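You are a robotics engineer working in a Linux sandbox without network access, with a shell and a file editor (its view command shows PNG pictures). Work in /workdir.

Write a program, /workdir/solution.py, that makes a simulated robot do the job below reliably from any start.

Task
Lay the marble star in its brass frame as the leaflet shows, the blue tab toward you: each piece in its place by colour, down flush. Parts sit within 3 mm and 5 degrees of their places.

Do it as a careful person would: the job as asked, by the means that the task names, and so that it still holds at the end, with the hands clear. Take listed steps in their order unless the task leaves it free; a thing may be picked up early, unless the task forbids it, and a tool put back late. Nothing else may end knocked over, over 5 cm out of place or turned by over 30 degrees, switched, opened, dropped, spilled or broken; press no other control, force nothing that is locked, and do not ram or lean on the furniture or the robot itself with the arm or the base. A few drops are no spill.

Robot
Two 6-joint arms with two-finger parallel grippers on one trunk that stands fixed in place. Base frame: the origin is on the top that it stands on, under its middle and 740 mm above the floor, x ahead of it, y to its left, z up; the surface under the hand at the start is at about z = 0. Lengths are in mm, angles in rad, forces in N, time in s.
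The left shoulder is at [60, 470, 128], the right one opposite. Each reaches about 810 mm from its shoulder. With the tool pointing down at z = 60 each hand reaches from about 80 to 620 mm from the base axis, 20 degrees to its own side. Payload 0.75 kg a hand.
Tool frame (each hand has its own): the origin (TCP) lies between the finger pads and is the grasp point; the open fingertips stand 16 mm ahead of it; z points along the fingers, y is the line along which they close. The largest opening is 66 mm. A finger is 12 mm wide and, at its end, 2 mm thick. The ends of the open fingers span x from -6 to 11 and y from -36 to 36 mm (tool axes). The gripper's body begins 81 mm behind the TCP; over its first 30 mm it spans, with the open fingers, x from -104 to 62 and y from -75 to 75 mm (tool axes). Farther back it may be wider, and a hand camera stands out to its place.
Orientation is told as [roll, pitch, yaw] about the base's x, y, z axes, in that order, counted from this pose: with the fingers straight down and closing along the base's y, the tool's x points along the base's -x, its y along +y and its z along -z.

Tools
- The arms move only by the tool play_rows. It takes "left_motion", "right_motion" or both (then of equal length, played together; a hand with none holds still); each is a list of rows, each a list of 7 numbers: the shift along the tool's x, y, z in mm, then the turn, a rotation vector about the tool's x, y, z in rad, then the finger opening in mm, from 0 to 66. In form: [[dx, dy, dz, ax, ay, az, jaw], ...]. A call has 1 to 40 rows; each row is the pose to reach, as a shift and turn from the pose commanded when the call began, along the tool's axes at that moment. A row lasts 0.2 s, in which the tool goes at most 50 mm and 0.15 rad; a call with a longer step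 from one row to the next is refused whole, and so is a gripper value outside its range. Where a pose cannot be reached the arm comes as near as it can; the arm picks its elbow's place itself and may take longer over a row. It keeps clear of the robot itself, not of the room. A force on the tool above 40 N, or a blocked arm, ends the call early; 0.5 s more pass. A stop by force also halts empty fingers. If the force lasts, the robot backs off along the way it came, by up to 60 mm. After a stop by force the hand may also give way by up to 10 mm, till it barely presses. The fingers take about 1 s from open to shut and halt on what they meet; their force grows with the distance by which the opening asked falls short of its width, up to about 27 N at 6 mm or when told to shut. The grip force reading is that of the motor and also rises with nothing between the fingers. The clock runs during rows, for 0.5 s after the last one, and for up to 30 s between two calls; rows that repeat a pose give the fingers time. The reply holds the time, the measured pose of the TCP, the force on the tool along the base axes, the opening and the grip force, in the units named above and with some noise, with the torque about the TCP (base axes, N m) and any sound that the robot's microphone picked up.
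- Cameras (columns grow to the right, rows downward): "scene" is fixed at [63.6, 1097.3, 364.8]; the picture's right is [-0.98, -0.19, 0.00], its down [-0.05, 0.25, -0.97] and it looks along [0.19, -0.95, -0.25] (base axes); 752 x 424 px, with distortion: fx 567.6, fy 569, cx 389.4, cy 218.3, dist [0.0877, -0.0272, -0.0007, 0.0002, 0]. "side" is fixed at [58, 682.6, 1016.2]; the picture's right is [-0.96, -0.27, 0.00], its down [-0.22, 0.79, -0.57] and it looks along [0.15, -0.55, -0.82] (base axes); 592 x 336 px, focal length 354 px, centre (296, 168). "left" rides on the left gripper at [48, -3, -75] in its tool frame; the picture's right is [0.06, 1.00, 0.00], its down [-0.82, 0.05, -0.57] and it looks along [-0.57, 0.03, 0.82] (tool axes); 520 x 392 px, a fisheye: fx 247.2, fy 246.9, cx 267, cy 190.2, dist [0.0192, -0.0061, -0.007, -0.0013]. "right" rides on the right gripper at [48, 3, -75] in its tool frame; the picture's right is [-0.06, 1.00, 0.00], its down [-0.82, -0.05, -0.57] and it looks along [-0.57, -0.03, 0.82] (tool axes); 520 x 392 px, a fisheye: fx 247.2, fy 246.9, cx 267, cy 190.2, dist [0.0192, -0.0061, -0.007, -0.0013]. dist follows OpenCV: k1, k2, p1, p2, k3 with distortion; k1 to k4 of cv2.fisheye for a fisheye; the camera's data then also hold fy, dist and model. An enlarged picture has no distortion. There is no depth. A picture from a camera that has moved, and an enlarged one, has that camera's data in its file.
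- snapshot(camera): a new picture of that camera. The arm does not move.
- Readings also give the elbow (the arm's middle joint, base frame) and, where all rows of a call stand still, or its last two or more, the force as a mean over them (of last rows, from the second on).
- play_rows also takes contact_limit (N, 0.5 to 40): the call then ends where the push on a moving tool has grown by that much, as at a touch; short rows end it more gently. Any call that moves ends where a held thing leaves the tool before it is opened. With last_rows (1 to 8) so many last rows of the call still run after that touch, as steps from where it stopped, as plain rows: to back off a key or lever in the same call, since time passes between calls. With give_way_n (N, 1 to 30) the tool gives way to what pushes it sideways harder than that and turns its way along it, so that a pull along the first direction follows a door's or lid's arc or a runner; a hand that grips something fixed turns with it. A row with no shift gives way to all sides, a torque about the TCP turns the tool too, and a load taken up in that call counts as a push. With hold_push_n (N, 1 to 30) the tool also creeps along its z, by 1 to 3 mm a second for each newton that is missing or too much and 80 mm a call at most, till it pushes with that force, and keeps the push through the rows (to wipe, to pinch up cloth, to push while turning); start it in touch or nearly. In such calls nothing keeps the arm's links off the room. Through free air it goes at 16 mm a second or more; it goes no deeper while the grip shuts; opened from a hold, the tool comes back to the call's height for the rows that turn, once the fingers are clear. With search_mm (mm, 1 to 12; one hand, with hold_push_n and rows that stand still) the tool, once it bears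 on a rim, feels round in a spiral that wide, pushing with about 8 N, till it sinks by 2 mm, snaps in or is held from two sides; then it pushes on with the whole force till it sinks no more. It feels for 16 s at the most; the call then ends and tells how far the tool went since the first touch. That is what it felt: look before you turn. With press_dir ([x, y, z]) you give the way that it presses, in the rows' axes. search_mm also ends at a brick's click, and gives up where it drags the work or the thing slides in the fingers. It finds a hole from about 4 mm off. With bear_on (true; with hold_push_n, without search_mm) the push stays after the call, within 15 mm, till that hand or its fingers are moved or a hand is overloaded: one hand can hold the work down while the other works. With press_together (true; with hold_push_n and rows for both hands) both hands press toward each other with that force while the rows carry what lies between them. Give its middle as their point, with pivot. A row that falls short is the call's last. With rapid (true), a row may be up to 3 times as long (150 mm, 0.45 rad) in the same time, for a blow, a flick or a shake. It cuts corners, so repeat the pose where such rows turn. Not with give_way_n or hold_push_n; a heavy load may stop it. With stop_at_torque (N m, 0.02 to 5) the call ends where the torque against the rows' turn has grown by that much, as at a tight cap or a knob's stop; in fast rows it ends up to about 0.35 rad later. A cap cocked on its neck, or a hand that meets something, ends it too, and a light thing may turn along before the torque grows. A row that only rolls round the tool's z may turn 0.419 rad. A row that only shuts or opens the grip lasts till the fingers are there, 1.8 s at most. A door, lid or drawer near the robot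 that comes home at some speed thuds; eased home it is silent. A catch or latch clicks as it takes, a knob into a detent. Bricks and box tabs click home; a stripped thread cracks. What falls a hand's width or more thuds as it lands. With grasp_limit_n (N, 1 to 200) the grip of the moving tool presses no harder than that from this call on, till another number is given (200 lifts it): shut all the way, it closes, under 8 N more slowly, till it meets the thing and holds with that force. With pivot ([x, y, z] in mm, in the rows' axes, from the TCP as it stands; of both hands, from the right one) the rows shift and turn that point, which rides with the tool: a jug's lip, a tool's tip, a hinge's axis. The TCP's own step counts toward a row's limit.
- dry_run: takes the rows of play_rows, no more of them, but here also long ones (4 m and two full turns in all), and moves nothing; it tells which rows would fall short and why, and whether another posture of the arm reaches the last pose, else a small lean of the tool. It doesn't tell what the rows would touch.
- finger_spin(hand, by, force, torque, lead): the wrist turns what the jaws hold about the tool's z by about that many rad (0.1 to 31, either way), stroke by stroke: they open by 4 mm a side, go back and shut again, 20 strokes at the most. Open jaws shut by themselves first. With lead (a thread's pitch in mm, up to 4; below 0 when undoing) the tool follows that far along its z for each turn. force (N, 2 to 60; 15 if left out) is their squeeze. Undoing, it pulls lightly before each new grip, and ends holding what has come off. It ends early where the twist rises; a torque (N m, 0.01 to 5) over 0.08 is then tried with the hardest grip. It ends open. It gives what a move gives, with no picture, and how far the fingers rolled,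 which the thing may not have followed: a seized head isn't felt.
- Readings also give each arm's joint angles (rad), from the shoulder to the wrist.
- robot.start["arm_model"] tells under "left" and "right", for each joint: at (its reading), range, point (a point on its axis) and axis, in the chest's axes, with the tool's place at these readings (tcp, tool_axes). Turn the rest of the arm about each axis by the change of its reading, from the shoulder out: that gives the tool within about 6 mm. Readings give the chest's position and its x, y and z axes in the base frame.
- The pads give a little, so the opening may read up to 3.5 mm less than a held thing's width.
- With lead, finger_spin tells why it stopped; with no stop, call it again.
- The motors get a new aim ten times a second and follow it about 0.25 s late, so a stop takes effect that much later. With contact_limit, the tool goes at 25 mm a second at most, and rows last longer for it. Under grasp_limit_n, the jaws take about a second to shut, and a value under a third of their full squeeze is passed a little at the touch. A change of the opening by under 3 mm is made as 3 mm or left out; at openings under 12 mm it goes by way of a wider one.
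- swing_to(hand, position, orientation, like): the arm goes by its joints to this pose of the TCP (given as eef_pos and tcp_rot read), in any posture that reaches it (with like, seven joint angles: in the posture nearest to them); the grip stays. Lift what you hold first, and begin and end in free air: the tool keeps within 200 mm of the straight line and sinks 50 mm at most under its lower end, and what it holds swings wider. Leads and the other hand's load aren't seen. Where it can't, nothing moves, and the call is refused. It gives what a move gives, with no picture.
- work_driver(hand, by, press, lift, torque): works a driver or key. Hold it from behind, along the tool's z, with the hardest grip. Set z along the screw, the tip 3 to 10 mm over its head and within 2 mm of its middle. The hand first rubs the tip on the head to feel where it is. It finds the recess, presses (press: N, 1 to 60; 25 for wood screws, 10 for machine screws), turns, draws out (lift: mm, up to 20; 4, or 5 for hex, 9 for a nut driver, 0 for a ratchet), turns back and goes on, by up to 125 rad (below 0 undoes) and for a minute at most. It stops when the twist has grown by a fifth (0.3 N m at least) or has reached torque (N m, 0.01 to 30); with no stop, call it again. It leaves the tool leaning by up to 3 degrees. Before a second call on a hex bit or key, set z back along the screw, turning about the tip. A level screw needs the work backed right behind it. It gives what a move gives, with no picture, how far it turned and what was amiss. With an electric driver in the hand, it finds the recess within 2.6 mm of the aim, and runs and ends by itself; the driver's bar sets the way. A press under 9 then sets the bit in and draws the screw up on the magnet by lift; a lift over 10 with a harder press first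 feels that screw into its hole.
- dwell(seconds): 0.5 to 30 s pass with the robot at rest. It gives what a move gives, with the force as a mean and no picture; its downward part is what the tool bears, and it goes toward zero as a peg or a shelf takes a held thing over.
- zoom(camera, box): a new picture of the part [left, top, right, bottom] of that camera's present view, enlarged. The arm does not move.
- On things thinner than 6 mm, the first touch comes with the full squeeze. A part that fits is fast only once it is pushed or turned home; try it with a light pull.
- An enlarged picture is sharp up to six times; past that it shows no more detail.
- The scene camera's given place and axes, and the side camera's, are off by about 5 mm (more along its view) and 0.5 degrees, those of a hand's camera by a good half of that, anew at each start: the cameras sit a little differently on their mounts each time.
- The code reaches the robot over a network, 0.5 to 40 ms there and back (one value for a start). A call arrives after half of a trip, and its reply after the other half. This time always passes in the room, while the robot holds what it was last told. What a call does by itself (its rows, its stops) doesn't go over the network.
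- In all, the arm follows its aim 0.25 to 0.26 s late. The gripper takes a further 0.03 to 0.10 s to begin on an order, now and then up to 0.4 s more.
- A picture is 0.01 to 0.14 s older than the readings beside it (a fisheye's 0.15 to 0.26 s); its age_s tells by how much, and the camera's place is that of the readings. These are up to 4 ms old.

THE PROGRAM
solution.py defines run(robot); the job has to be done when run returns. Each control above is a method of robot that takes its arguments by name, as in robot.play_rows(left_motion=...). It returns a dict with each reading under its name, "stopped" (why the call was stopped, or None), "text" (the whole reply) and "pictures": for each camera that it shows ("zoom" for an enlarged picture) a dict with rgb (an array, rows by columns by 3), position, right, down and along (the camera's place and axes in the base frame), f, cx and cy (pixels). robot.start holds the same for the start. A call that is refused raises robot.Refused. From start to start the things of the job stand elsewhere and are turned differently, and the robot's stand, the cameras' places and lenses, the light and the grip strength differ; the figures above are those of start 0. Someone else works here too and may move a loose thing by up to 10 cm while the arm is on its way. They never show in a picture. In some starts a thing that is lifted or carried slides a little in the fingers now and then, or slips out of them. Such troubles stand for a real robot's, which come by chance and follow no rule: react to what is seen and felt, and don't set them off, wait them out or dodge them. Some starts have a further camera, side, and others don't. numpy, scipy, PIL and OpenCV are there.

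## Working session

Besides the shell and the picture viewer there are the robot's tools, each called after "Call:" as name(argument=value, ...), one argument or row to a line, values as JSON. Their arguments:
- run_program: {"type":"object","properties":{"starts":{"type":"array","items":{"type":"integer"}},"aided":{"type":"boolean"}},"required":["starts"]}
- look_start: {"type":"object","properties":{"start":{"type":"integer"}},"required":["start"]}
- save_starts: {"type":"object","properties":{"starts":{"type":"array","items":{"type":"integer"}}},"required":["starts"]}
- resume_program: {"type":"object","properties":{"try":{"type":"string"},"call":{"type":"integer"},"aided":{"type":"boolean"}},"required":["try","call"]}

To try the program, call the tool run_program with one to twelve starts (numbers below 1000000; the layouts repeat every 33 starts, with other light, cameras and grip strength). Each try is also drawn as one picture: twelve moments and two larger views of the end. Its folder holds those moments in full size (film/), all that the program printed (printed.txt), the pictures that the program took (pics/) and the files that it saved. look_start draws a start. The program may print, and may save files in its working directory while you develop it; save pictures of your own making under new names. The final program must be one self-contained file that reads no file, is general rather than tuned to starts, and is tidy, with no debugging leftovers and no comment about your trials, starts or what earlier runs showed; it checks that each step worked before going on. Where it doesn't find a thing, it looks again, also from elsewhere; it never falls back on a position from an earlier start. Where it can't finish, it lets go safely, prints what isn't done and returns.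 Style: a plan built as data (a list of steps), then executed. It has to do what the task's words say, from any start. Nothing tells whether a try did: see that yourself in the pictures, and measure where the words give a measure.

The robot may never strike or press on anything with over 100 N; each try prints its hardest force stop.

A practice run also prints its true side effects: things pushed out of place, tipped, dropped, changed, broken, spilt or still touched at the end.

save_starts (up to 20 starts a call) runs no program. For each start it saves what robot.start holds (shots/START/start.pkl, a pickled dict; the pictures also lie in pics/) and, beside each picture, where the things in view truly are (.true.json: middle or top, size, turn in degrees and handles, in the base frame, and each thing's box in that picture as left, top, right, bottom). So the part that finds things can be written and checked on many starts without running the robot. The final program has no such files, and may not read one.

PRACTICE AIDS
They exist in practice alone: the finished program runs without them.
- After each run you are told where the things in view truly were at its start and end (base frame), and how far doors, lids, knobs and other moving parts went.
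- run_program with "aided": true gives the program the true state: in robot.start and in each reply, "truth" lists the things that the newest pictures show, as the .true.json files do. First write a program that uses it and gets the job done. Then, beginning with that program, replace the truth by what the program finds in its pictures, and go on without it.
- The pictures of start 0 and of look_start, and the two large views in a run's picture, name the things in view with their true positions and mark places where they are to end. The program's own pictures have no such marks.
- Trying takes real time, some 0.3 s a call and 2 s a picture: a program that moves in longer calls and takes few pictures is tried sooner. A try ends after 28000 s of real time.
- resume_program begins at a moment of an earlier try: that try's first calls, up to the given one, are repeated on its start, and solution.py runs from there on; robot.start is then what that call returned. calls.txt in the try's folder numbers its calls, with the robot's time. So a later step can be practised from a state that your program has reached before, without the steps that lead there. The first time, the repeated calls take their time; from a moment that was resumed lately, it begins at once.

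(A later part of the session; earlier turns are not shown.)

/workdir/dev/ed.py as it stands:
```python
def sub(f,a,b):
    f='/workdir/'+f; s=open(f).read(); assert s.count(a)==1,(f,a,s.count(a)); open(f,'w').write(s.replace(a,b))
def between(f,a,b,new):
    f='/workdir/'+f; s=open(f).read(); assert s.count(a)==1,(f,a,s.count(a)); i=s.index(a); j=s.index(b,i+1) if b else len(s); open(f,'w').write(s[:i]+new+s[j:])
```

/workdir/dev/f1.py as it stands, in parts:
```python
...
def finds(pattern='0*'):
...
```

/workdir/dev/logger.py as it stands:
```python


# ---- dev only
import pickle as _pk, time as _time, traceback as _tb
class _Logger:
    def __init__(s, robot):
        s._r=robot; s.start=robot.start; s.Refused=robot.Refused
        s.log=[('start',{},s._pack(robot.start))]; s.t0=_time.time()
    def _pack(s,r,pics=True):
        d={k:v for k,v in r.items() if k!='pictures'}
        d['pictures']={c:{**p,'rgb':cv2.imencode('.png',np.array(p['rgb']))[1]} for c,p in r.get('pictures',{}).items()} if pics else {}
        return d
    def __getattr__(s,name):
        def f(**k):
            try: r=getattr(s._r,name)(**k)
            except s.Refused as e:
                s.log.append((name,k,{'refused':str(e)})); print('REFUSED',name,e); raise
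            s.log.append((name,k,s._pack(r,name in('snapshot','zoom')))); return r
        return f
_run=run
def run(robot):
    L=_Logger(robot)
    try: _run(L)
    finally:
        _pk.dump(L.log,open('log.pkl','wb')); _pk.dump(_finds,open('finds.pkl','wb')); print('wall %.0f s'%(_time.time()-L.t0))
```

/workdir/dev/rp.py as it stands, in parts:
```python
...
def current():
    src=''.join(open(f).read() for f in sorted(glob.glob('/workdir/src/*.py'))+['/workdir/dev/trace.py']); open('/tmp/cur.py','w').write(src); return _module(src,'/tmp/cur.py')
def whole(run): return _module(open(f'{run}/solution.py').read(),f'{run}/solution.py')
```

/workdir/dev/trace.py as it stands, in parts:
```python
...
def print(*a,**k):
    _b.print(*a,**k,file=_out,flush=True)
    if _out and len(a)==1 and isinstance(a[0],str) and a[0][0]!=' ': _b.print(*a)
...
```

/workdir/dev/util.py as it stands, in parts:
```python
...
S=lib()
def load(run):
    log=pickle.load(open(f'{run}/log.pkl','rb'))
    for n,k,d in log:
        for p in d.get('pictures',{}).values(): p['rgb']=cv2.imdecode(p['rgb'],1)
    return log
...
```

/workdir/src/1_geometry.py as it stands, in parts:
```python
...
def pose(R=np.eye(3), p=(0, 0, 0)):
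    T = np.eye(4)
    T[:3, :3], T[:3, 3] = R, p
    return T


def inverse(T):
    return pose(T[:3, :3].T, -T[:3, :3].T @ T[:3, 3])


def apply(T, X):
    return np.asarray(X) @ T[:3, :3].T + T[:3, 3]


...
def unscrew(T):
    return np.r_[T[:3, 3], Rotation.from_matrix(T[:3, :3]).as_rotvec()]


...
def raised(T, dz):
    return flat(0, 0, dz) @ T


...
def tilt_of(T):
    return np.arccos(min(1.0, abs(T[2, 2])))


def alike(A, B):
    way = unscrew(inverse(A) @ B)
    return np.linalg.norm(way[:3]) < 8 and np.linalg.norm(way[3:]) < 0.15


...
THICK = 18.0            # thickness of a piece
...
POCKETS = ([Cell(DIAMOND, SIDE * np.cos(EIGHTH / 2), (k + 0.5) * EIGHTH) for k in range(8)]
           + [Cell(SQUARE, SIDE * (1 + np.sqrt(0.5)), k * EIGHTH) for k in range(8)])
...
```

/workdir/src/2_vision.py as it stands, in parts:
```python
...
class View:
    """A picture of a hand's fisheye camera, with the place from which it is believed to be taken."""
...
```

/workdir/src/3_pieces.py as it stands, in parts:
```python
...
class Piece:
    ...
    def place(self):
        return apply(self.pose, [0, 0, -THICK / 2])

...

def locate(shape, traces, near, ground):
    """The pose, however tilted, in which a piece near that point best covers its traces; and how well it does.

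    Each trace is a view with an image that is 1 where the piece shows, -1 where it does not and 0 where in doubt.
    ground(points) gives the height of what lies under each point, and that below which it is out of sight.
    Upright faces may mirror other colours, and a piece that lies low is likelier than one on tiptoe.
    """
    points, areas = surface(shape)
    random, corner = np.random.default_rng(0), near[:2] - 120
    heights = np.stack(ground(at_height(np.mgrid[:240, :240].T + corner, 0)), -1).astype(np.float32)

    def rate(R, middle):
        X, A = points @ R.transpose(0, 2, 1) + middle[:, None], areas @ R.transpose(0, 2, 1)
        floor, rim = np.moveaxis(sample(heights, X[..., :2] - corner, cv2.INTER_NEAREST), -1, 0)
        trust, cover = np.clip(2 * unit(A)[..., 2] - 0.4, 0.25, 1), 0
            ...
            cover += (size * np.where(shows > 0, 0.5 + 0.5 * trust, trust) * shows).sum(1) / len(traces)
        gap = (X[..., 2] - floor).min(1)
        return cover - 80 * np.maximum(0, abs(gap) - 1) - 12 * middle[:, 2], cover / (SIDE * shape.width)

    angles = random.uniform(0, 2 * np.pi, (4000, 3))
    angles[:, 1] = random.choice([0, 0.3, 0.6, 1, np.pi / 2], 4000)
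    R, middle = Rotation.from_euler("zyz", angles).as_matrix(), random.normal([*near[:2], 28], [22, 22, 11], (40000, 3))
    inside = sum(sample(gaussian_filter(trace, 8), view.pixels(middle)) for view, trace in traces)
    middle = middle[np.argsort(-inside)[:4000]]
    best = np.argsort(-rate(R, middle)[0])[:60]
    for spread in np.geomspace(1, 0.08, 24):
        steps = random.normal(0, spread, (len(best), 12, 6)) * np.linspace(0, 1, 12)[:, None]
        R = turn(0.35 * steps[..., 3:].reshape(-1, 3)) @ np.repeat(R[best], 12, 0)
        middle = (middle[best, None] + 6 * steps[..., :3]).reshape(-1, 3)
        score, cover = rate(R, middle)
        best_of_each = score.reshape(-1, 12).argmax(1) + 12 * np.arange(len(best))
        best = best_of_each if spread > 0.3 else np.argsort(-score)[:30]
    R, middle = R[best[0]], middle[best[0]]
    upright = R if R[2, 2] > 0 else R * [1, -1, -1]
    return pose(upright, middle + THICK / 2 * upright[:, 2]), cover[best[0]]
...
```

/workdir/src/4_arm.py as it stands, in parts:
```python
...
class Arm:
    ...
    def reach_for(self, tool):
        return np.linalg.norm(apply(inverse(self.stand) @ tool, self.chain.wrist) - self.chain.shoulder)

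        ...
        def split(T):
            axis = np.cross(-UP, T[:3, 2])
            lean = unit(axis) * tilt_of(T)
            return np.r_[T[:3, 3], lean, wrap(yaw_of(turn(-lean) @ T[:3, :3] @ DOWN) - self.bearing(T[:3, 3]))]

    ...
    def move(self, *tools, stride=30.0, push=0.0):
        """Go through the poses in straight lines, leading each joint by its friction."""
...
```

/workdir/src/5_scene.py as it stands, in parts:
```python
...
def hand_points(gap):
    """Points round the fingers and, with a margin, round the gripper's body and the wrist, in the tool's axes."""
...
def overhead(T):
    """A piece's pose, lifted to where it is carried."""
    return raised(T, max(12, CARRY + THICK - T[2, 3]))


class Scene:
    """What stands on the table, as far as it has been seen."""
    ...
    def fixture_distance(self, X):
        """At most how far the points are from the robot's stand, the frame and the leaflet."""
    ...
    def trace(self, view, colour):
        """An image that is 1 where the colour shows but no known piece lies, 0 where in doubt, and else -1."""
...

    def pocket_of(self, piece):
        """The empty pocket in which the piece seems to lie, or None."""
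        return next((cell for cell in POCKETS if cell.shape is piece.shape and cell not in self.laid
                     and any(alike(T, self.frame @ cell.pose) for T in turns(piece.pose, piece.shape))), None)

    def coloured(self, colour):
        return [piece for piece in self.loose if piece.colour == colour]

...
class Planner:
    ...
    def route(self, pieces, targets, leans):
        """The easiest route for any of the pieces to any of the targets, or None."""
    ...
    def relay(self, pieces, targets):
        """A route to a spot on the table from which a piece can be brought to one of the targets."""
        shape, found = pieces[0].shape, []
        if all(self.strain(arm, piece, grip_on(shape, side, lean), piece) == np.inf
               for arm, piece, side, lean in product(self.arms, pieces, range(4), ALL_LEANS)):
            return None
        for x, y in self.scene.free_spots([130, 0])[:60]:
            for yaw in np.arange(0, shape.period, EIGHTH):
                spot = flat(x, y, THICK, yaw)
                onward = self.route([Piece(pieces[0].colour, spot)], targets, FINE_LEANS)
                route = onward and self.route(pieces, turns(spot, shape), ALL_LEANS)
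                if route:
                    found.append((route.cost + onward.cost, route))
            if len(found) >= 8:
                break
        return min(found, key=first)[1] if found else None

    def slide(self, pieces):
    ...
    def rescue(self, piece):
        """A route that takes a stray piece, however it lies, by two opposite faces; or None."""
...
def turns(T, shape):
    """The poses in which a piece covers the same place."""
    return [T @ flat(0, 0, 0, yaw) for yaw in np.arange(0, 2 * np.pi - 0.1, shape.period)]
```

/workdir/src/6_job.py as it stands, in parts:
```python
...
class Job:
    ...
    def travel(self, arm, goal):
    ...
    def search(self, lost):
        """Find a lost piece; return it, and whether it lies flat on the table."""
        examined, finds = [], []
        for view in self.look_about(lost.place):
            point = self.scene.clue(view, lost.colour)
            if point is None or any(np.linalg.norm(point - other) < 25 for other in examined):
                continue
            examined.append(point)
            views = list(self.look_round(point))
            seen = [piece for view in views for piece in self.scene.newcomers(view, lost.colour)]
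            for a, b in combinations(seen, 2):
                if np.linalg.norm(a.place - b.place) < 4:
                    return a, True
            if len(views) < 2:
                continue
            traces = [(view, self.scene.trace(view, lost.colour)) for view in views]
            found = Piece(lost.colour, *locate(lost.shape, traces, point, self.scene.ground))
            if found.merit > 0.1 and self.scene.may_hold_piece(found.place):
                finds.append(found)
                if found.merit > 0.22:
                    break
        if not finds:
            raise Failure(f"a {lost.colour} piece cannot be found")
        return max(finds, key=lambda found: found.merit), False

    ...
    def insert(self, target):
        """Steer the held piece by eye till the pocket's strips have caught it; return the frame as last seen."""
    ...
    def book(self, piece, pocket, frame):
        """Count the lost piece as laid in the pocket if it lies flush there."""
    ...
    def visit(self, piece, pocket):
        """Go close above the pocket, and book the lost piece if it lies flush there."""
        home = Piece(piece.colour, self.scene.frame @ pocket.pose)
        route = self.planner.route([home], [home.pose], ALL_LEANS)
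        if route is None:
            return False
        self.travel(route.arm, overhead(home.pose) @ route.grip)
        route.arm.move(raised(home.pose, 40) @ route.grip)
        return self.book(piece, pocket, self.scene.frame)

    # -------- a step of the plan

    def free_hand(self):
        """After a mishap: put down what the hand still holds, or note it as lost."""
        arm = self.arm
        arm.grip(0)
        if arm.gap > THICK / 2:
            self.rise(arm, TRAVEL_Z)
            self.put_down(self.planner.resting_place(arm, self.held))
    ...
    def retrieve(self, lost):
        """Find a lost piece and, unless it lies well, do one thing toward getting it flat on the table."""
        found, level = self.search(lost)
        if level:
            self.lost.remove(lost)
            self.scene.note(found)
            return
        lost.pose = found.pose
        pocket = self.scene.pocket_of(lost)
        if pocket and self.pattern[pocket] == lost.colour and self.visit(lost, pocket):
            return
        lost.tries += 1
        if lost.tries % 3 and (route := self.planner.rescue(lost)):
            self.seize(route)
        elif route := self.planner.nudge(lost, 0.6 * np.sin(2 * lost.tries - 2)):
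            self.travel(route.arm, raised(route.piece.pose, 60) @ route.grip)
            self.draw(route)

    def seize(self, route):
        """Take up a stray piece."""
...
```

View /workdir/view/z.png

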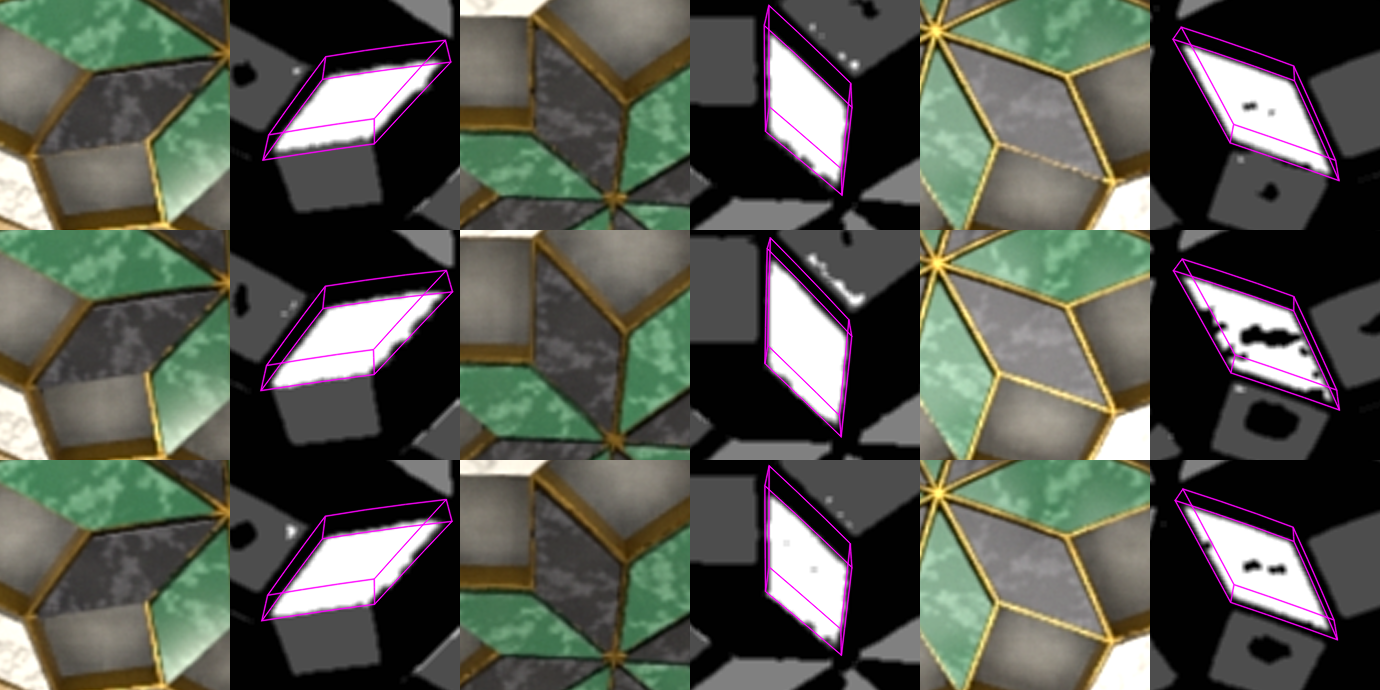

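```bash
cd /workdir/dev && cat > /tmp/e6.py <<'EOF'
import sys; sys.path.insert(0,'/workdir/dev')
from ed import *
f='src/3_pieces.py'
sub(f,'def locate(shape, traces, near, ground):','def locate(shape, traces, near, ground, seats):')
sub(f,'''    Upright faces may mirror other colours, and a piece that lies low is likelier than one on tiptoe.
''','''    seats are the poses of the empty pockets, too snug to be hit by chance.
    Upright faces may mirror other colours, and a piece that lies low is likelier than one on tiptoe.
''')
sub(f,'''    middle = middle[np.argsort(-inside)[:4000]]
''','''    middle = middle[np.argsort(-inside)[:4000]]
    for k, seat in enumerate(seats):
        R[-1 - k], middle[-1 - k] = seat[:3, :3], apply(seat, [0, 0, -THICK / 2])
''')
f='src/5_scene.py'
between(f,'''    def pocket_of(self, piece):''','''    def coloured(''','''    def seats(self, shape):
        """The empty pockets for the shape, each with its pose."""
        return {cell: self.frame @ cell.pose for cell in POCKETS if cell.shape is shape and cell not in self.laid}

    def pocket_of(self, piece):
        """The empty pocket in which the piece seems to lie more or less flush, or None."""
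        return next((cell for cell, seat in self.seats(piece.shape).items()
                     if any(alike(T, seat, 11, 0.4) for T in turns(piece.pose, piece.shape))), None)

''')
sub('src/1_geometry.py','''def alike(A, B):
    way = unscrew(inverse(A) @ B)
    return np.linalg.norm(way[:3]) < 8 and np.linalg.norm(way[3:]) < 0.15
''','''def alike(A, B, distance=8.0, angle=0.15):
    way = unscrew(inverse(A) @ B)
    return np.linalg.norm(way[:3]) < distance and np.linalg.norm(way[3:]) < angle
''')
f='src/6_job.py'
sub(f,'''            found = Piece(lost.colour, *locate(lost.shape, traces, point, self.scene.ground))
''','''            seats = self.scene.seats(lost.shape).values()
            found = Piece(lost.colour, *locate(lost.shape, traces, point, self.scene.ground, seats))
''')
between(f,'''        lost.pose = found.pose
''','''            self.seize(route)''','''        lost.pose, lost.tries = found.pose, lost.tries + 1
        pocket = self.scene.pocket_of(lost)
        if lost.tries % 2 and pocket and self.pattern[pocket] == lost.colour:
            self.visit(lost, pocket)
        elif lost.tries % 3 and (route := self.planner.rescue(lost)):
''')
between(f,'''        if route is None:
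            return False
        self.travel(route.arm, overhead(home.pose)''','''    # -------- a step''','''        if route:
            self.travel(route.arm, overhead(home.pose) @ route.grip)
            route.arm.move(raised(home.pose, 40) @ route.grip)
            self.book(piece, pocket, self.scene.frame)

''')
EOF
python /tmp/e6.py; cat > k5.py <<'EOF'
from f1 import *
D=pickle.load(open('../runs/021_start57/finds.pkl','rb'))
for d in D:
    if len(d['shots'])==3 and 330<d['shots'][-1]['call']<480:
        sc=S.Scene(arms); sc.frame=d['frame']; sc.sheet=d['sheet']; sc.laid={S.POCKETS[k]:c for k,c in d['laid'].items()}; sc.loose=[S.Piece(c,P) for c,P in d['loose']]
        vs=[]
        for s in d['shots']:
            v=S.View(s['pic'],s['camera'],s['gains']); v.hidden=s['hidden'].copy(); vs.append(v)
        T,c=S.locate(S.DIAMOND,[(v,sc.trace(v,'black')) for v in vs],d['point'],sc.ground,sc.seats(S.DIAMOND).values()); p=S.Piece('black',T)
        print(p.place.round(),'%.0f %.2f'%(57.3*S.tilt_of(T),c),sc.pocket_of(p) is not None,end='; ')
print()
from scipy.spatial.transform import Rotation as Ro
sc=S.Scene(arms); ok=[]
def measure(d,h):
    T=S.pose(Ro.from_euler('xyz',d[h+'_tcp_rot']).as_matrix()@S.DOWN,d[h+'_eef_pos']); a=arms[h=='right']; P=S.hand_points(50); X=S.apply(T,P); D=sc.fixture_distance(X)
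    return D.min(),np.linalg.norm((S.apply(T,a.chain.wrist)-a.chain.shoulder)[:2]),a.reach_for(T),*P[D.argmin()],*X[D.argmin()],d[h+'_joint angles'][3],d[h+'_joint angles'][5]
for f in sorted(glob.glob('../runs/0[12]*/log.pkl')):
    for i,(n,k,d) in enumerate(pickle.load(open(f,'rb'))):
        if n!='play_rows' or 'text' not in d: continue
        h='left' if 'left_motion' in k else 'right'
        if 'out of reach' in d['text']: print(f[8:-8],i,np.array(measure(d,h)).round(1),[l for l in d['text'].split('\n') if 'reach' in l][0][-75:])
        else: ok.append(measure(d,h))
ok=np.array(ok); print(ok[np.argsort(ok[:,0])[:30:3]].round(1)); print(ok[np.argsort(ok[:,2])[:20:4]].round(1))
EOF
python k5.py
```

```text
[329.  27.  20.] 0 0.53 True; [329.  27.  20.] 1 0.43 True; [328.  27.  21.] 1 0.51 True; [329.  27.  20.] 0 0.51 True; [329.  27.  20.] 0 0.41 True; [329.  27.  21.] 0 0.56 True; [329.  27.  21.] 0 0.46 True; [328.  25.  28.] 18 0.39 True; [329.  27.  21.] 1 0.56 True; 
013_start7 102 [ -7.9 128.1 159.7  70.   35.  -78.  126.3 424.8  87.1   2.8   0.7] (row 5: the arm would meet the robot's body; short by 5.0 mm and 0.017 rad)
013_start9 94 [-10.8 143.6 182.8  70.  -35.  -62.  125.5 453.9 104.2   2.7   1. ] (row 1: the arm would meet the robot's body; short by 6.0 mm and 0.035 rad)
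013_start9 102 [-10.  142.7 188.6  70.  -35.  -62.  122.  454.  115.9   2.7   1. ] (row 1: the arm would meet the robot's body; short by 7.0 mm and 0.035 rad)
013_start9 110 [-15.2 145.6 201.6  70.  -35.  -62.  116.  452.  137.7   2.7   1.2] row 1: the arm would meet the robot's body; short by 11.0 mm and 0.035 rad)
013_start9 116 [-14.3 149.  226.6  70.  -35.  -62.  117.8 454.5 170.1   2.6   1.3] row 3: the arm would meet the robot's body; short by 14.0 mm and 0.017 rad)
013_start9 118 [-13.2 153.8 228.6  70.  -35.  -62.  117.9 451.  172.2   2.6   1.3] row 6: the arm would meet the robot's body; short by 12.0 mm and 0.017 rad)
013_start9 125 [-11.7 155.4 228.9  70.  -35.  -62.  119.3 450.9 171.1   2.6   1.3] row 10: the arm would meet the robot's body; short by 7.0 mm and 0.035 rad)
013_start9 132 [-12.5 155.4 228.2  70.  -35.  -62.  118.9 452.  170.5   2.6   1.3] row 10: the arm would meet the robot's body; short by 7.0 mm and 0.035 rad)
013_start9 139 [-16.3 158.5 232.4  70.  -35.  -62.  114.9 452.  179.4   2.6   1.4] 7 (row 7: the arm would meet the robot's body; short by 3.0 mm and 0.0 rad)
013_start9 146 [-14.4 159.  231.5  70.  -35.  -62.  116.  449.4 177.    2.6   1.4] row 10: the arm would meet the robot's body; short by 6.0 mm and 0.017 rad)
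013_start9 153 [-15.5 159.  231.8  70.  -35.  -62.  115.5 451.4 177.6   2.6   1.4] row 10: the arm would meet the robot's body; short by 6.0 mm and 0.017 rad)
013_start9 160 [-15.5 159.5 232.1  70.  -35.  -62.  115.8 452.  178.1   2.6   1.4] row 10: the arm would meet the robot's body; short by 7.0 mm and 0.035 rad)
016_start24 386 [ 20.  237.2 269.5  28.   63.  -26.  151.7 527.2 121.1   2.4   1.5] row 14: the arm would meet the robot's body; short by 8.0 mm and 0.035 rad)
020_start21 908 [   6.2  203.1  228.1   70.   -35.   -62.   150.2 -483.2  121.2    2.6    1.1] (row 1: the arm would meet the robot's body; short by 4.0 mm and 0.017 rad)
021_start57 773 [ 18.1 238.6 265.8  28.   63.  -26.  151.  524.7 113.2   2.4   1.4] row 1: the arm would meet the robot's body; short by 19.0 mm and 0.017 rad)
021_start57 777 [ 12.6 234.5 252.4  42.  -88.  -55.  146.4 418.3 125.2   2.5   1.3]  (row 2: the arm would meet the robot's body; short by 12.0 mm and 0.0 rad)
021_start57 779 [  9.5 231.5 260.5  28.  -63.  -26.  153.2 440.9 119.1   2.4   1.4] 2 (row 2: the arm would meet the robot's body; short by 3.0 mm and 0.0 rad)
021_start57 786 [  8.2 234.4 247.6   3.5 -27.   16.  174.3 468.4  28.2   2.5   1.3] (row 1: the arm would meet the robot's body; short by 6.0 mm and 0.017 rad)
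021_start57 789 [ 23.6 230.9 261.7  70.   35.  -62.  156.3 453.3 165.6   2.4   1.4] row 12: the arm would meet the robot's body; short by 0.0 mm and 0.052 rad)
021_start57 791 [  3.2 230.1 262.6  42.   88.  -55.  136.7 479.2 178.    2.4   1.4] (row 5: the arm would meet the robot's body; short by 1.0 mm and 0.157 rad)
021_start57 803 [ -2.2 177.8 208.5  42.   88.  -55.  136.2 509.6  93.6   2.6   0.9] (row 1: the arm would meet the robot's body; short by 7.0 mm and 0.035 rad)
[[ -16.8  152.9  248.3   70.   -35.   -62.   113.7  450.2  201.2    2.5    1.5]
 [ -16.   159.   231.8   70.   -35.   -62.   114.9  451.   178.3    2.6    1.4]
 [ -15.5  159.5  231.8   70.   -35.   -62.   115.5  451.1  177.9    2.6    1.4]
 [ -15.2  155.1  183.1   70.    35.   -62.    87.2  402.4   92.9    2.7    0.9]
 [ -14.7  145.7  202.    70.   -35.   -62.   116.3  451.   138.2    2.7    1.2]
 [ -13.3  157.6  238.7   70.   -35.   -62.   118.2  452.5  185.1    2.5    1.4]
 [ -13.   147.   177.4   70.    35.   -62.    62.1 -395.    90.7    2.7    0.9]
 [ -12.6  155.3  228.    70.   -35.   -62.   118.7  451.5  170.3    2.6    1.3]
 [ -11.7  147.2  228.9   70.   -35.   -62.   120.4  454.3  171.7    2.6    1.3]
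 [ -11.3  159.5  241.1   70.   -35.   -62.   119.8  450.7  186.7    2.5    1.4]]
[[ -8.3 127.8 159.3  70.   35.  -78.  125.9 425.   86.8   2.8   0.7]
 [-11.  143.8 182.7  70.  -35.  -62.  125.4 453.8 104.    2.7   1. ]
 [-10.1 143.8 183.7  70.  -35.  -62.  126.3 454.6 104.9   2.7   1. ]
 [-11.  142.8 188.6  70.  -35.  -62.  121.1 454.2 116.4   2.7   1. ]
 [  1.5 163.6 190.9  70.  -35.  -78.   86.8 384.6 103.1   2.7   0.8]]
```

```bash
cd /workdir && ls && cat build.sh && wc -l src/* && cat src/1_geometry* src/4_arm*
```

```text
build.sh
dev
pics
runs
shots
solution.py
src
start0
view
#!/bin/bash
cd /workdir
if [ "$1" = final ]; then cat src/*.py > solution.py; else cat src/*.py dev/trace.py $@ dev/logger.py > solution.py; fi
python -c "import ast;ast.parse(open('/workdir/solution.py').read())" && wc -l solution.py
  158 src/1_geometry.py
  283 src/2_vision.py
  291 src/3_pieces.py
  309 src/4_arm.py
  385 src/5_scene.py
  501 src/6_job.py
 1927 total
"""Lay the marble star in its brass frame as the leaflet shows.

The hand cameras find the frame, the leaflet and the pieces, and calibrate the arms against the frame.
The leaflet gives the plan, a list of steps; each step picks a piece, steers it into its pocket by eye
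and checks that it lies flush. Lengths are in mm, angles in rad; poses are 4 x 4 matrices.
"""
from contextlib import contextmanager, suppress
from dataclasses import dataclass
from itertools import chain, combinations, product

import cv2
import numpy as np
from scipy.ndimage import gaussian_filter
from scipy.optimize import least_squares
from scipy.spatial.transform import Rotation

# ---------------------------------------------------------------- geometry

DOWN = np.diag([-1.0, 1.0, -1.0])      # tool axes with the fingers straight down
UP = np.array([0.0, 0.0, 1.0])


def pose(R=np.eye(3), p=(0, 0, 0)):
    T = np.eye(4)
    T[:3, :3], T[:3, 3] = R, p
    return T


def inverse(T):
    return pose(T[:3, :3].T, -T[:3, :3].T @ T[:3, 3])


def apply(T, X):
    return np.asarray(X) @ T[:3, :3].T + T[:3, 3]


def turn(w):
    return Rotation.from_rotvec(w).as_matrix()


def screw(x):
    """The pose given by a shift x[:3] and a rotation vector x[3:]."""
    return pose(turn(x[3:]), x[:3])


def unscrew(T):
    return np.r_[T[:3, 3], Rotation.from_matrix(T[:3, :3]).as_rotvec()]


def flat(x, y, z, yaw=0.0):
    return pose(turn(UP * yaw), (x, y, z))


def raised(T, dz):
    return flat(0, 0, dz) @ T


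def yaw_of(T):
    return np.arctan2(T[1, 0], T[0, 0])


def tilt_of(T):
    return np.arccos(min(1.0, abs(T[2, 2])))


def alike(A, B, distance=8.0, angle=0.15):
    way = unscrew(inverse(A) @ B)
    return np.linalg.norm(way[:3]) < distance and np.linalg.norm(way[3:]) < angle


def wrap(angle, period=2 * np.pi):
    return (angle + period / 2) % period - period / 2


def unit(v):
    return v / (np.linalg.norm(v, axis=-1, keepdims=True) + 1e-12)


def at_height(xy, z):
    return np.concatenate([xy, np.full(np.shape(xy)[:-1] + (1,), float(z))], -1)


def normals(polygon):
    """Outward normals of the sides of an anticlockwise convex polygon."""
    d = unit(np.roll(polygon, -1, 0) - polygon)
    return np.stack([d[:, 1], -d[:, 0]], 1)


def inset(polygon, margin):
    n = normals(polygon)
    m = np.roll(n, 1, 0)
    return polygon - margin * (n + m) / (1 + (n * m).sum(1, keepdims=True))


def depth_in(polygon, X):
    """How far points lie inside a convex polygon; below zero outside."""
    n = normals(polygon)
    return ((polygon * n).sum(1) - np.asarray(X)[..., :2] @ n.T).min(-1)


def rhombus(side, angle):
    a, b = side * np.cos(angle / 2), side * np.sin(angle / 2)
    return np.array([[a, 0], [0, b], [-a, 0], [0, -b]])


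# ---------------------------------------------------------------- the things of the job

SIDE = 52.0             # side of every cell of the frame, between the middles of its strips
THICK = 18.0            # thickness of a piece
BEVEL = 0.6
STRIP_HALF = 1.0
STRIP_TOP = -4.0        # below the flush level, which is the frame's z = 0
FLUSH_Z = 30.0          # flush level above the table
FRAME_RADIUS = 142.0
TAB = np.array([-140.0, 0.0, -15.0])        # the blue tab, in the frame's axes


@dataclass(eq=False)
class Shape:
    """A piece's outline about the middle of its top face."""
    name: str
    cell: np.ndarray
    period: float

    def __post_init__(self):
        self.outline = inset(self.cell, 1.5)
        self.width = 2 * float(depth_in(self.outline, np.zeros(2)))
        self.rim = at_height(np.linspace(self.outline, np.roll(self.outline, 1, 0), 6).reshape(-1, 2), 0)
        rings = ((BEVEL, 0), (0, -BEVEL), (0, BEVEL - THICK), (BEVEL, -THICK))
        self.corners = np.concatenate([at_height(inset(self.outline, margin), z) for margin, z in rings])


DIAMOND = Shape("diamond", rhombus(SIDE, np.pi / 4), np.pi)
SQUARE = Shape("square", rhombus(SIDE, np.pi / 2), np.pi / 2)
SHAPES = {"green": DIAMOND, "black": DIAMOND, "yellow": SQUARE, "red": SQUARE}


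@dataclass(eq=False)
class Cell:
    """A cell of the frame; the frame's x points away from the blue tab."""
    shape: Shape
    radius: float
    bearing: float
    twist: float = 0.0

    def __post_init__(self):
        self.pose = flat(0, 0, 0, self.bearing) @ flat(self.radius, 0, 0, self.twist)
        self.polygon = apply(self.pose, at_height(self.shape.cell, 0))[:, :2]


EIGHTH = np.pi / 4
OCTAGON = np.array([[np.cos(angle), np.sin(angle)] for angle in (np.arange(8) + 0.5) * EIGHTH])
POCKETS = ([Cell(DIAMOND, SIDE * np.cos(EIGHTH / 2), (k + 0.5) * EIGHTH) for k in range(8)]
           + [Cell(SQUARE, SIDE * (1 + np.sqrt(0.5)), k * EIGHTH) for k in range(8)])
BORDER = [Cell(DIAMOND, SIDE * (2 * np.cos(EIGHTH / 2) + np.sin(EIGHTH / 2)), (k + 0.5) * EIGHTH, np.pi / 2)
          for k in range(8)]


# ---------------------------------------------------------------- the arms

JOINTS = [0, 1, 3, 4, 5, 6]             # the readings hold a seventh joint that does not move
FRICTION = np.array([4.0, 15.0, 8.0, 6.0, 7.0, 5.0]) * 1e-3     # half the dead band of each joint
SAG = np.array([0.0, 2.2, 2.0, 2.0, 2.0, 0.0]) * 1e-3           # rad per N m of gravity
MAX_REACH = 597.0                       # shoulder to wrist, with the elbow still a little bent


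class Chain:
    """An arm's kinematics, from the robot's own model of it."""

    def __init__(self, start, hand):
        model, chest = start["arm_model"][hand], np.array(start["chest position"])
        self.home = np.array(model["at"])[JOINTS]
        self.limits = np.array(model["range"])[JOINTS]
        self.pivots = np.array(model["point"])[JOINTS] + chest
        self.axes = unit(np.array(model["axis"])[JOINTS])
        self.tool = pose(Rotation.from_matrix(np.array(model["tool_axes"]).T).as_matrix(), model["tcp"] + chest)
        self.shoulder = self.pivots[1]
        self.wrist = apply(inverse(self.tool), self.pivots[4])

    def links(self, q):
        """The tool's pose, and each joint's axis and pivot."""
        T, axes, pivots = np.eye(4), np.empty((6, 3)), np.empty((6, 3))
        for j, R in enumerate(turn(self.axes * (q - self.home)[:, None])):
            axes[j], pivots[j] = T[:3, :3] @ self.axes[j], apply(T, self.pivots[j])
            T = T @ pose(R, self.pivots[j] - R @ self.pivots[j])
        return T @ self.tool, axes, pivots

    def forward(self, q):
        return self.links(q)[0]

    def linearised(self, q, goal):
        """The tool's Jacobian and its way to the goal."""
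        T, axes, pivots = self.links(q)
        way = np.r_[goal[:3, 3] - T[:3, 3], unscrew(goal @ inverse(T))[3:]]
        return np.r_[np.cross(axes, T[:3, 3] - pivots).T, axes.T], way

    def solve(self, goal, q):
        for _ in range(40):
            change = np.linalg.lstsq(*self.linearised(q, goal), rcond=None)[0]
            q = q + change * min(1.0, 0.25 / (abs(change).max() + 1e-12))
            if abs(change).max() < 1e-5:
                return q
        return None

    def posture(self, goal):
        """Elbow-up joint angles for a tool that points downward, or None if it is out of reach."""
        out = apply(goal, self.wrist) - self.shoulder
        if not 135 < np.linalg.norm(out) < MAX_REACH + 4:
            return None
        bearing = np.arctan2(out[1], out[0])
        bend = 2 * np.arccos(np.linalg.norm(out) / 606)
        lift = np.pi / 2 - np.arctan2(out[2], np.hypot(*out[:2])) - bend / 2 - 0.197
        roll = wrap(yaw_of(goal @ pose(DOWN)) - bearing)
        return self.solve(goal, np.array([bearing * self.axes[0, 2], lift, bend + 0.197, 0,
                                          np.pi - lift - bend - 0.197, roll * np.sign(self.axes[5, 2])]))

    def allows(self, q, margin=0.06):
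        return q is not None and bool(np.all((q > self.limits[:, 0] + margin) & (q < self.limits[:, 1] - margin)))

    def gravity(self, q, load=0.0):
        """The torque of gravity about each joint in N m, with a load in kg."""
        T, axes, pivots = self.links(q)
        torque = np.zeros(6)
        for mass, centre, carriers in ((0.8, (pivots[1] + pivots[2]) / 2, 2), (0.9, pivots[3], 4),
                                       (0.9, apply(T, [0, 0, -120]), 6), (load, T[:3, 3], 6)):
            torque[:carriers] -= 9.81e-3 * mass * np.cross(axes, centre - pivots)[:carriers, 2]
        return torque


class Mishap(Exception):
    """Something did not go as meant; the step can be tried again."""


class Arm:
    """One arm. Its poses are those of the real tool: the readings, corrected by the calibration."""

    def __init__(self, robot, hand):
        self.robot, self.hand = robot, hand
        self.side = 1 if hand == "left" else -1
        self.chain = Chain(robot.start, hand)
        self.reply = robot.start
        self.stand, self.offsets = np.eye(4), np.zeros(6)
        self.drift = np.zeros(6)
        self.gains = np.ones(3)
        self.load = 0.0
        self.jaw = OPEN
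        self.mount = self.finger_mount = inverse(self.read_pose()) @ picture_pose(robot.start["pictures"][hand])
        self.command = None
        self.q = self.read_joints()

    def read(self, name):
        return np.array(self.reply[f"{self.hand}_{name}"])

    def read_pose(self):
        return pose(Rotation.from_euler("xyz", self.read("tcp_rot")).as_matrix() @ DOWN, self.read("eef_pos"))

    def read_joints(self):
        """The joint angles that best agree with both their coarse readings and the tool's finer one."""
        q = self.read("joint angles")[JOINTS]
        J, way = self.chain.linearised(q, self.read_pose())
        weight = np.array([10, 10, 10, 1500, 1500, 1500])
        return q + np.linalg.lstsq(np.r_[J * weight[:, None], 1500 * np.eye(6)], np.r_[way * weight, np.zeros(6)],
                                   rcond=None)[0]

    @property
    def gap(self):
        return float(self.read("finger_gap"))

    @property
    def tool(self):
        return self.tool_at(self.q)

    def tool_at(self, q):
        return self.stand @ self.chain.forward(q + self.offsets)

    def joints_for(self, tool):
        q = self.chain.posture(inverse(self.stand) @ tool)
        return None if q is None else q - self.offsets

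    def reach_for(self, tool):
        return np.linalg.norm(apply(inverse(self.stand) @ tool, self.chain.wrist) - self.chain.shoulder)

    def reaches(self, tool):
        return self.reach_for(tool) < MAX_REACH and self.chain.allows(self.joints_for(tool))

    def within_reach(self, tool):
        """The pose, drawn toward the shoulder as far as need be."""
        inward = flat(*(4 * unit((self.chain.shoulder - tool[:3, 3]) * [1, 1, 0])))
        for _ in range(150):
            if self.reach_for(tool) < MAX_REACH - 2:
                break
            tool = inward @ tool
        return tool

    def aim_for(self, q, push=0.0):
        """The command that brings the joints to q and bears down with the push, apart from friction."""
        return q - SAG * self.chain.gravity(q, self.load - push / 9.81) - self.drift

    def shoot(self):
        return Shot(self, self.robot.snapshot(camera=self.hand)["pictures"][self.hand], self.q, self.gap)

    def look(self):
        return self.shoot().view()

    def learn_camera(self, shots):
        """Find how the camera sits on the hand from the fingers in its pictures, and balance its colours."""
        errors = []
        for shot in shots:
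            tool = self.tool_at(shot.q)
            fingers = fit_fingers(View(shot.picture, tool @ self.mount, self.gains), tool, shot.gap).pose
            errors.append(unscrew(inverse(fingers @ self.mount) @ tool @ self.mount))
        self.mount = self.finger_mount = self.mount @ screw(np.median(errors, 0))
        self.gains = white_balance([shot.view() for shot in shots])

    def note(self, reply):
        self.reply = reply
        self.q = self.read_joints()

    def take_command(self, lift=0.0):
        """Give the arm a known command, near where it stands."""
        aim = self.chain.forward(self.aim_for(self.q))
        for self.command in (raised(aim, lift), raised(aim, 40), aim):
            angles = Rotation.from_matrix(self.command[:3, :3] @ DOWN).as_euler("xyz")
            with suppress(self.robot.Refused):
                self.note(self.robot.swing_to(hand=self.hand, position=self.command[:3, 3].tolist(),
                                              orientation=angles.tolist(), like=self.read("joint angles").tolist()))
                return

    def play(self, aims, **options):
        """Command the joint angles one after the other, a row each."""
        poses = []
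        for q in aims:
            last = poses[-1] if poses else self.command
            way = unscrew(inverse(last) @ self.chain.forward(q))
            parts = int(max(np.linalg.norm(way[:3]) / 48, np.linalg.norm(way[3:]) / 0.145)) + 1
            poses += [last @ screw(way * (k + 1) / parts) for k in range(parts)]
        while poses:
            rows = []
            for T in poses[:40]:
                row = unscrew(inverse(self.command) @ T)
                if np.linalg.norm(row[3:]) > 2.5:
                    break
                rows.append([*row.tolist(), float(self.jaw)])
            self.note(self.robot.play_rows(**{self.hand + "_motion": rows}, **options))
            self.command, poses = poses[len(rows) - 1], poses[len(rows):]
            if self.reply["stopped"] or "out of reach" in self.reply["text"]:
                reason = self.reply["stopped"] or "the arm cannot get there"
                self.take_command(lift=8)
                raise Mishap(reason)

    def bearing(self, point):
        return np.arctan2(*(point - self.chain.shoulder)[1::-1])

    def line(self, start, goal, stride=30.0):
        """Tool poses along the straight way to the goal, with the wrist rolling evenly inside its range."""
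        def split(T):
            axis = np.cross(-UP, T[:3, 2])
            lean = unit(axis) * tilt_of(T)
            return np.r_[T[:3, 3], lean, wrap(yaw_of(turn(-lean) @ T[:3, :3] @ DOWN) - self.bearing(T[:3, 3]))]

        a, b = split(start), split(goal)
        count = max(1, int(np.ceil(np.linalg.norm(b[:3] - a[:3]) / stride)))
        while True:
            way = [pose(turn(x[3:6]) @ turn(UP * (self.bearing(x[:3]) + x[6])) @ DOWN, x[:3])
                   for x in np.linspace(a, b, count + 1)]
            if max(np.linalg.norm(unscrew(inverse(A) @ B)[3:]) for A, B in zip(way, way[1:])) < 0.11:
                return way[1:]
            count += 1 + count // 4

    def move(self, *tools, stride=30.0, push=0.0):
        """Go through the poses in straight lines, leading each joint by its friction."""
        way = [self.tool]
        for tool in tools:
            way += self.line(way[-1], tool, stride)
        q, lead, aims = self.q, np.zeros(6), []
        for tool in way[1:]:
            last, q = q, self.joints_for(tool)
            if q is None:
                q = last
            lead = np.clip(lead + 2 * (q - last), -0.8 * FRICTION, 0.8 * FRICTION)
            aims.append(self.aim_for(q, push) + lead)
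        self.play(aims + aims[-1:])

    def settle(self, tool, rows=24, free=True):
        """Come to rest at a pose close by: a dying tremble of the command cancels the joints' friction."""
        q = self.joints_for(tool)
        if q is None:
            raise Mishap("the arm cannot get there")
        start, aim = self.aim_for(self.q), self.aim_for(q)
        k = np.arange(rows)[:, None]
        tremble = FRICTION * (1.35 - 0.95 * k / rows) * (-1.0) ** (k // 2)
        self.play([*(start + (aim - start) * np.minimum(1, (k + 1) / (0.4 * rows)) + tremble), aim, aim])
        if free:
            self.drift += 0.3 * np.clip(self.q - q, -0.006, 0.006)

    def home_in(self, tool):
        """Settle at the pose, and again if the readings show the tool off it."""
        for tolerance in (1, 1.3, 2.5):
            self.settle(tool, 16)
            if np.linalg.norm((self.tool - tool)[:3, 3] / [3, 3, 1.6]) < tolerance:
                return
        raise Mishap("the hand does not get to its place")

    def grip(self, jaw):
        self.jaw = jaw
        self.play([self.chain.solve(self.command, self.q)] * 2)


def picture_pose(picture):
    axes = np.array([picture["right"], picture["down"], picture["along"]]).T
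    return pose(Rotation.from_matrix(axes).as_matrix(), picture["position"])


@dataclass
class Shot:
    """A picture from a hand, with the arm's joint angles and finger gap."""
    arm: Arm
    picture: dict
    q: np.ndarray
    gap: float

    def view(self):
        tool = self.arm.tool_at(self.q)
        view = View(self.picture, tool @ self.arm.mount, self.arm.gains)
        view.hide_fingers(tool, self.gap)
        return view


@dataclass
class Sighting:
    """The frame as a hand's camera saw it."""
    arm: Arm
    q: np.ndarray
    seen: np.ndarray        # the frame's pose in the camera's axes


def calibrate(sightings):
    """Fit each arm's joint offsets, camera mount and stand so that all sightings show one level frame; return it."""
    arms = list(dict.fromkeys(s.arm for s in sightings))
    first = sightings[0].arm.tool_at(sightings[0].q) @ sightings[0].arm.mount @ sightings[0].seen
    spread = np.repeat([0.015, 0.04, 0.4, 0.004, 3.0, 0.01], 3)

    def unpack(x):
        frame = flat(first[0, 3] + 10 * x[0], first[1, 3] + 10 * x[1], FLUSH_Z, yaw_of(first) + 0.01 * x[2])
        errors = {}
        for arm, v in zip(arms, x[3:].reshape(len(arms), -1) * spread):
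            shoulder = flat(*arm.chain.shoulder)
            errors[arm] = v[:6], arm.finger_mount @ screw(v[6:12]), shoulder @ screw(v[12:]) @ inverse(shoulder)
        return frame, errors

    def misfit(x):
        frame, errors = unpack(x)
        misses = [x[3:]]
        for s in sightings:
            offsets, mount, stand = errors[s.arm]
            tool = stand @ s.arm.chain.forward(s.q + offsets)
            misses.append(unscrew(inverse(tool) @ frame @ inverse(mount @ s.seen)) / np.repeat([0.35, 0.002], 3))
        return np.concatenate(misses)

    x = least_squares(misfit, np.zeros(3 + len(spread) * len(arms)), method="lm").x
    x = least_squares(misfit, x, loss="soft_l1", f_scale=2, max_nfev=10).x
    frame, errors = unpack(x)
    for arm in arms:
        arm.offsets, arm.mount, arm.stand = errors[arm]
    return frame
```

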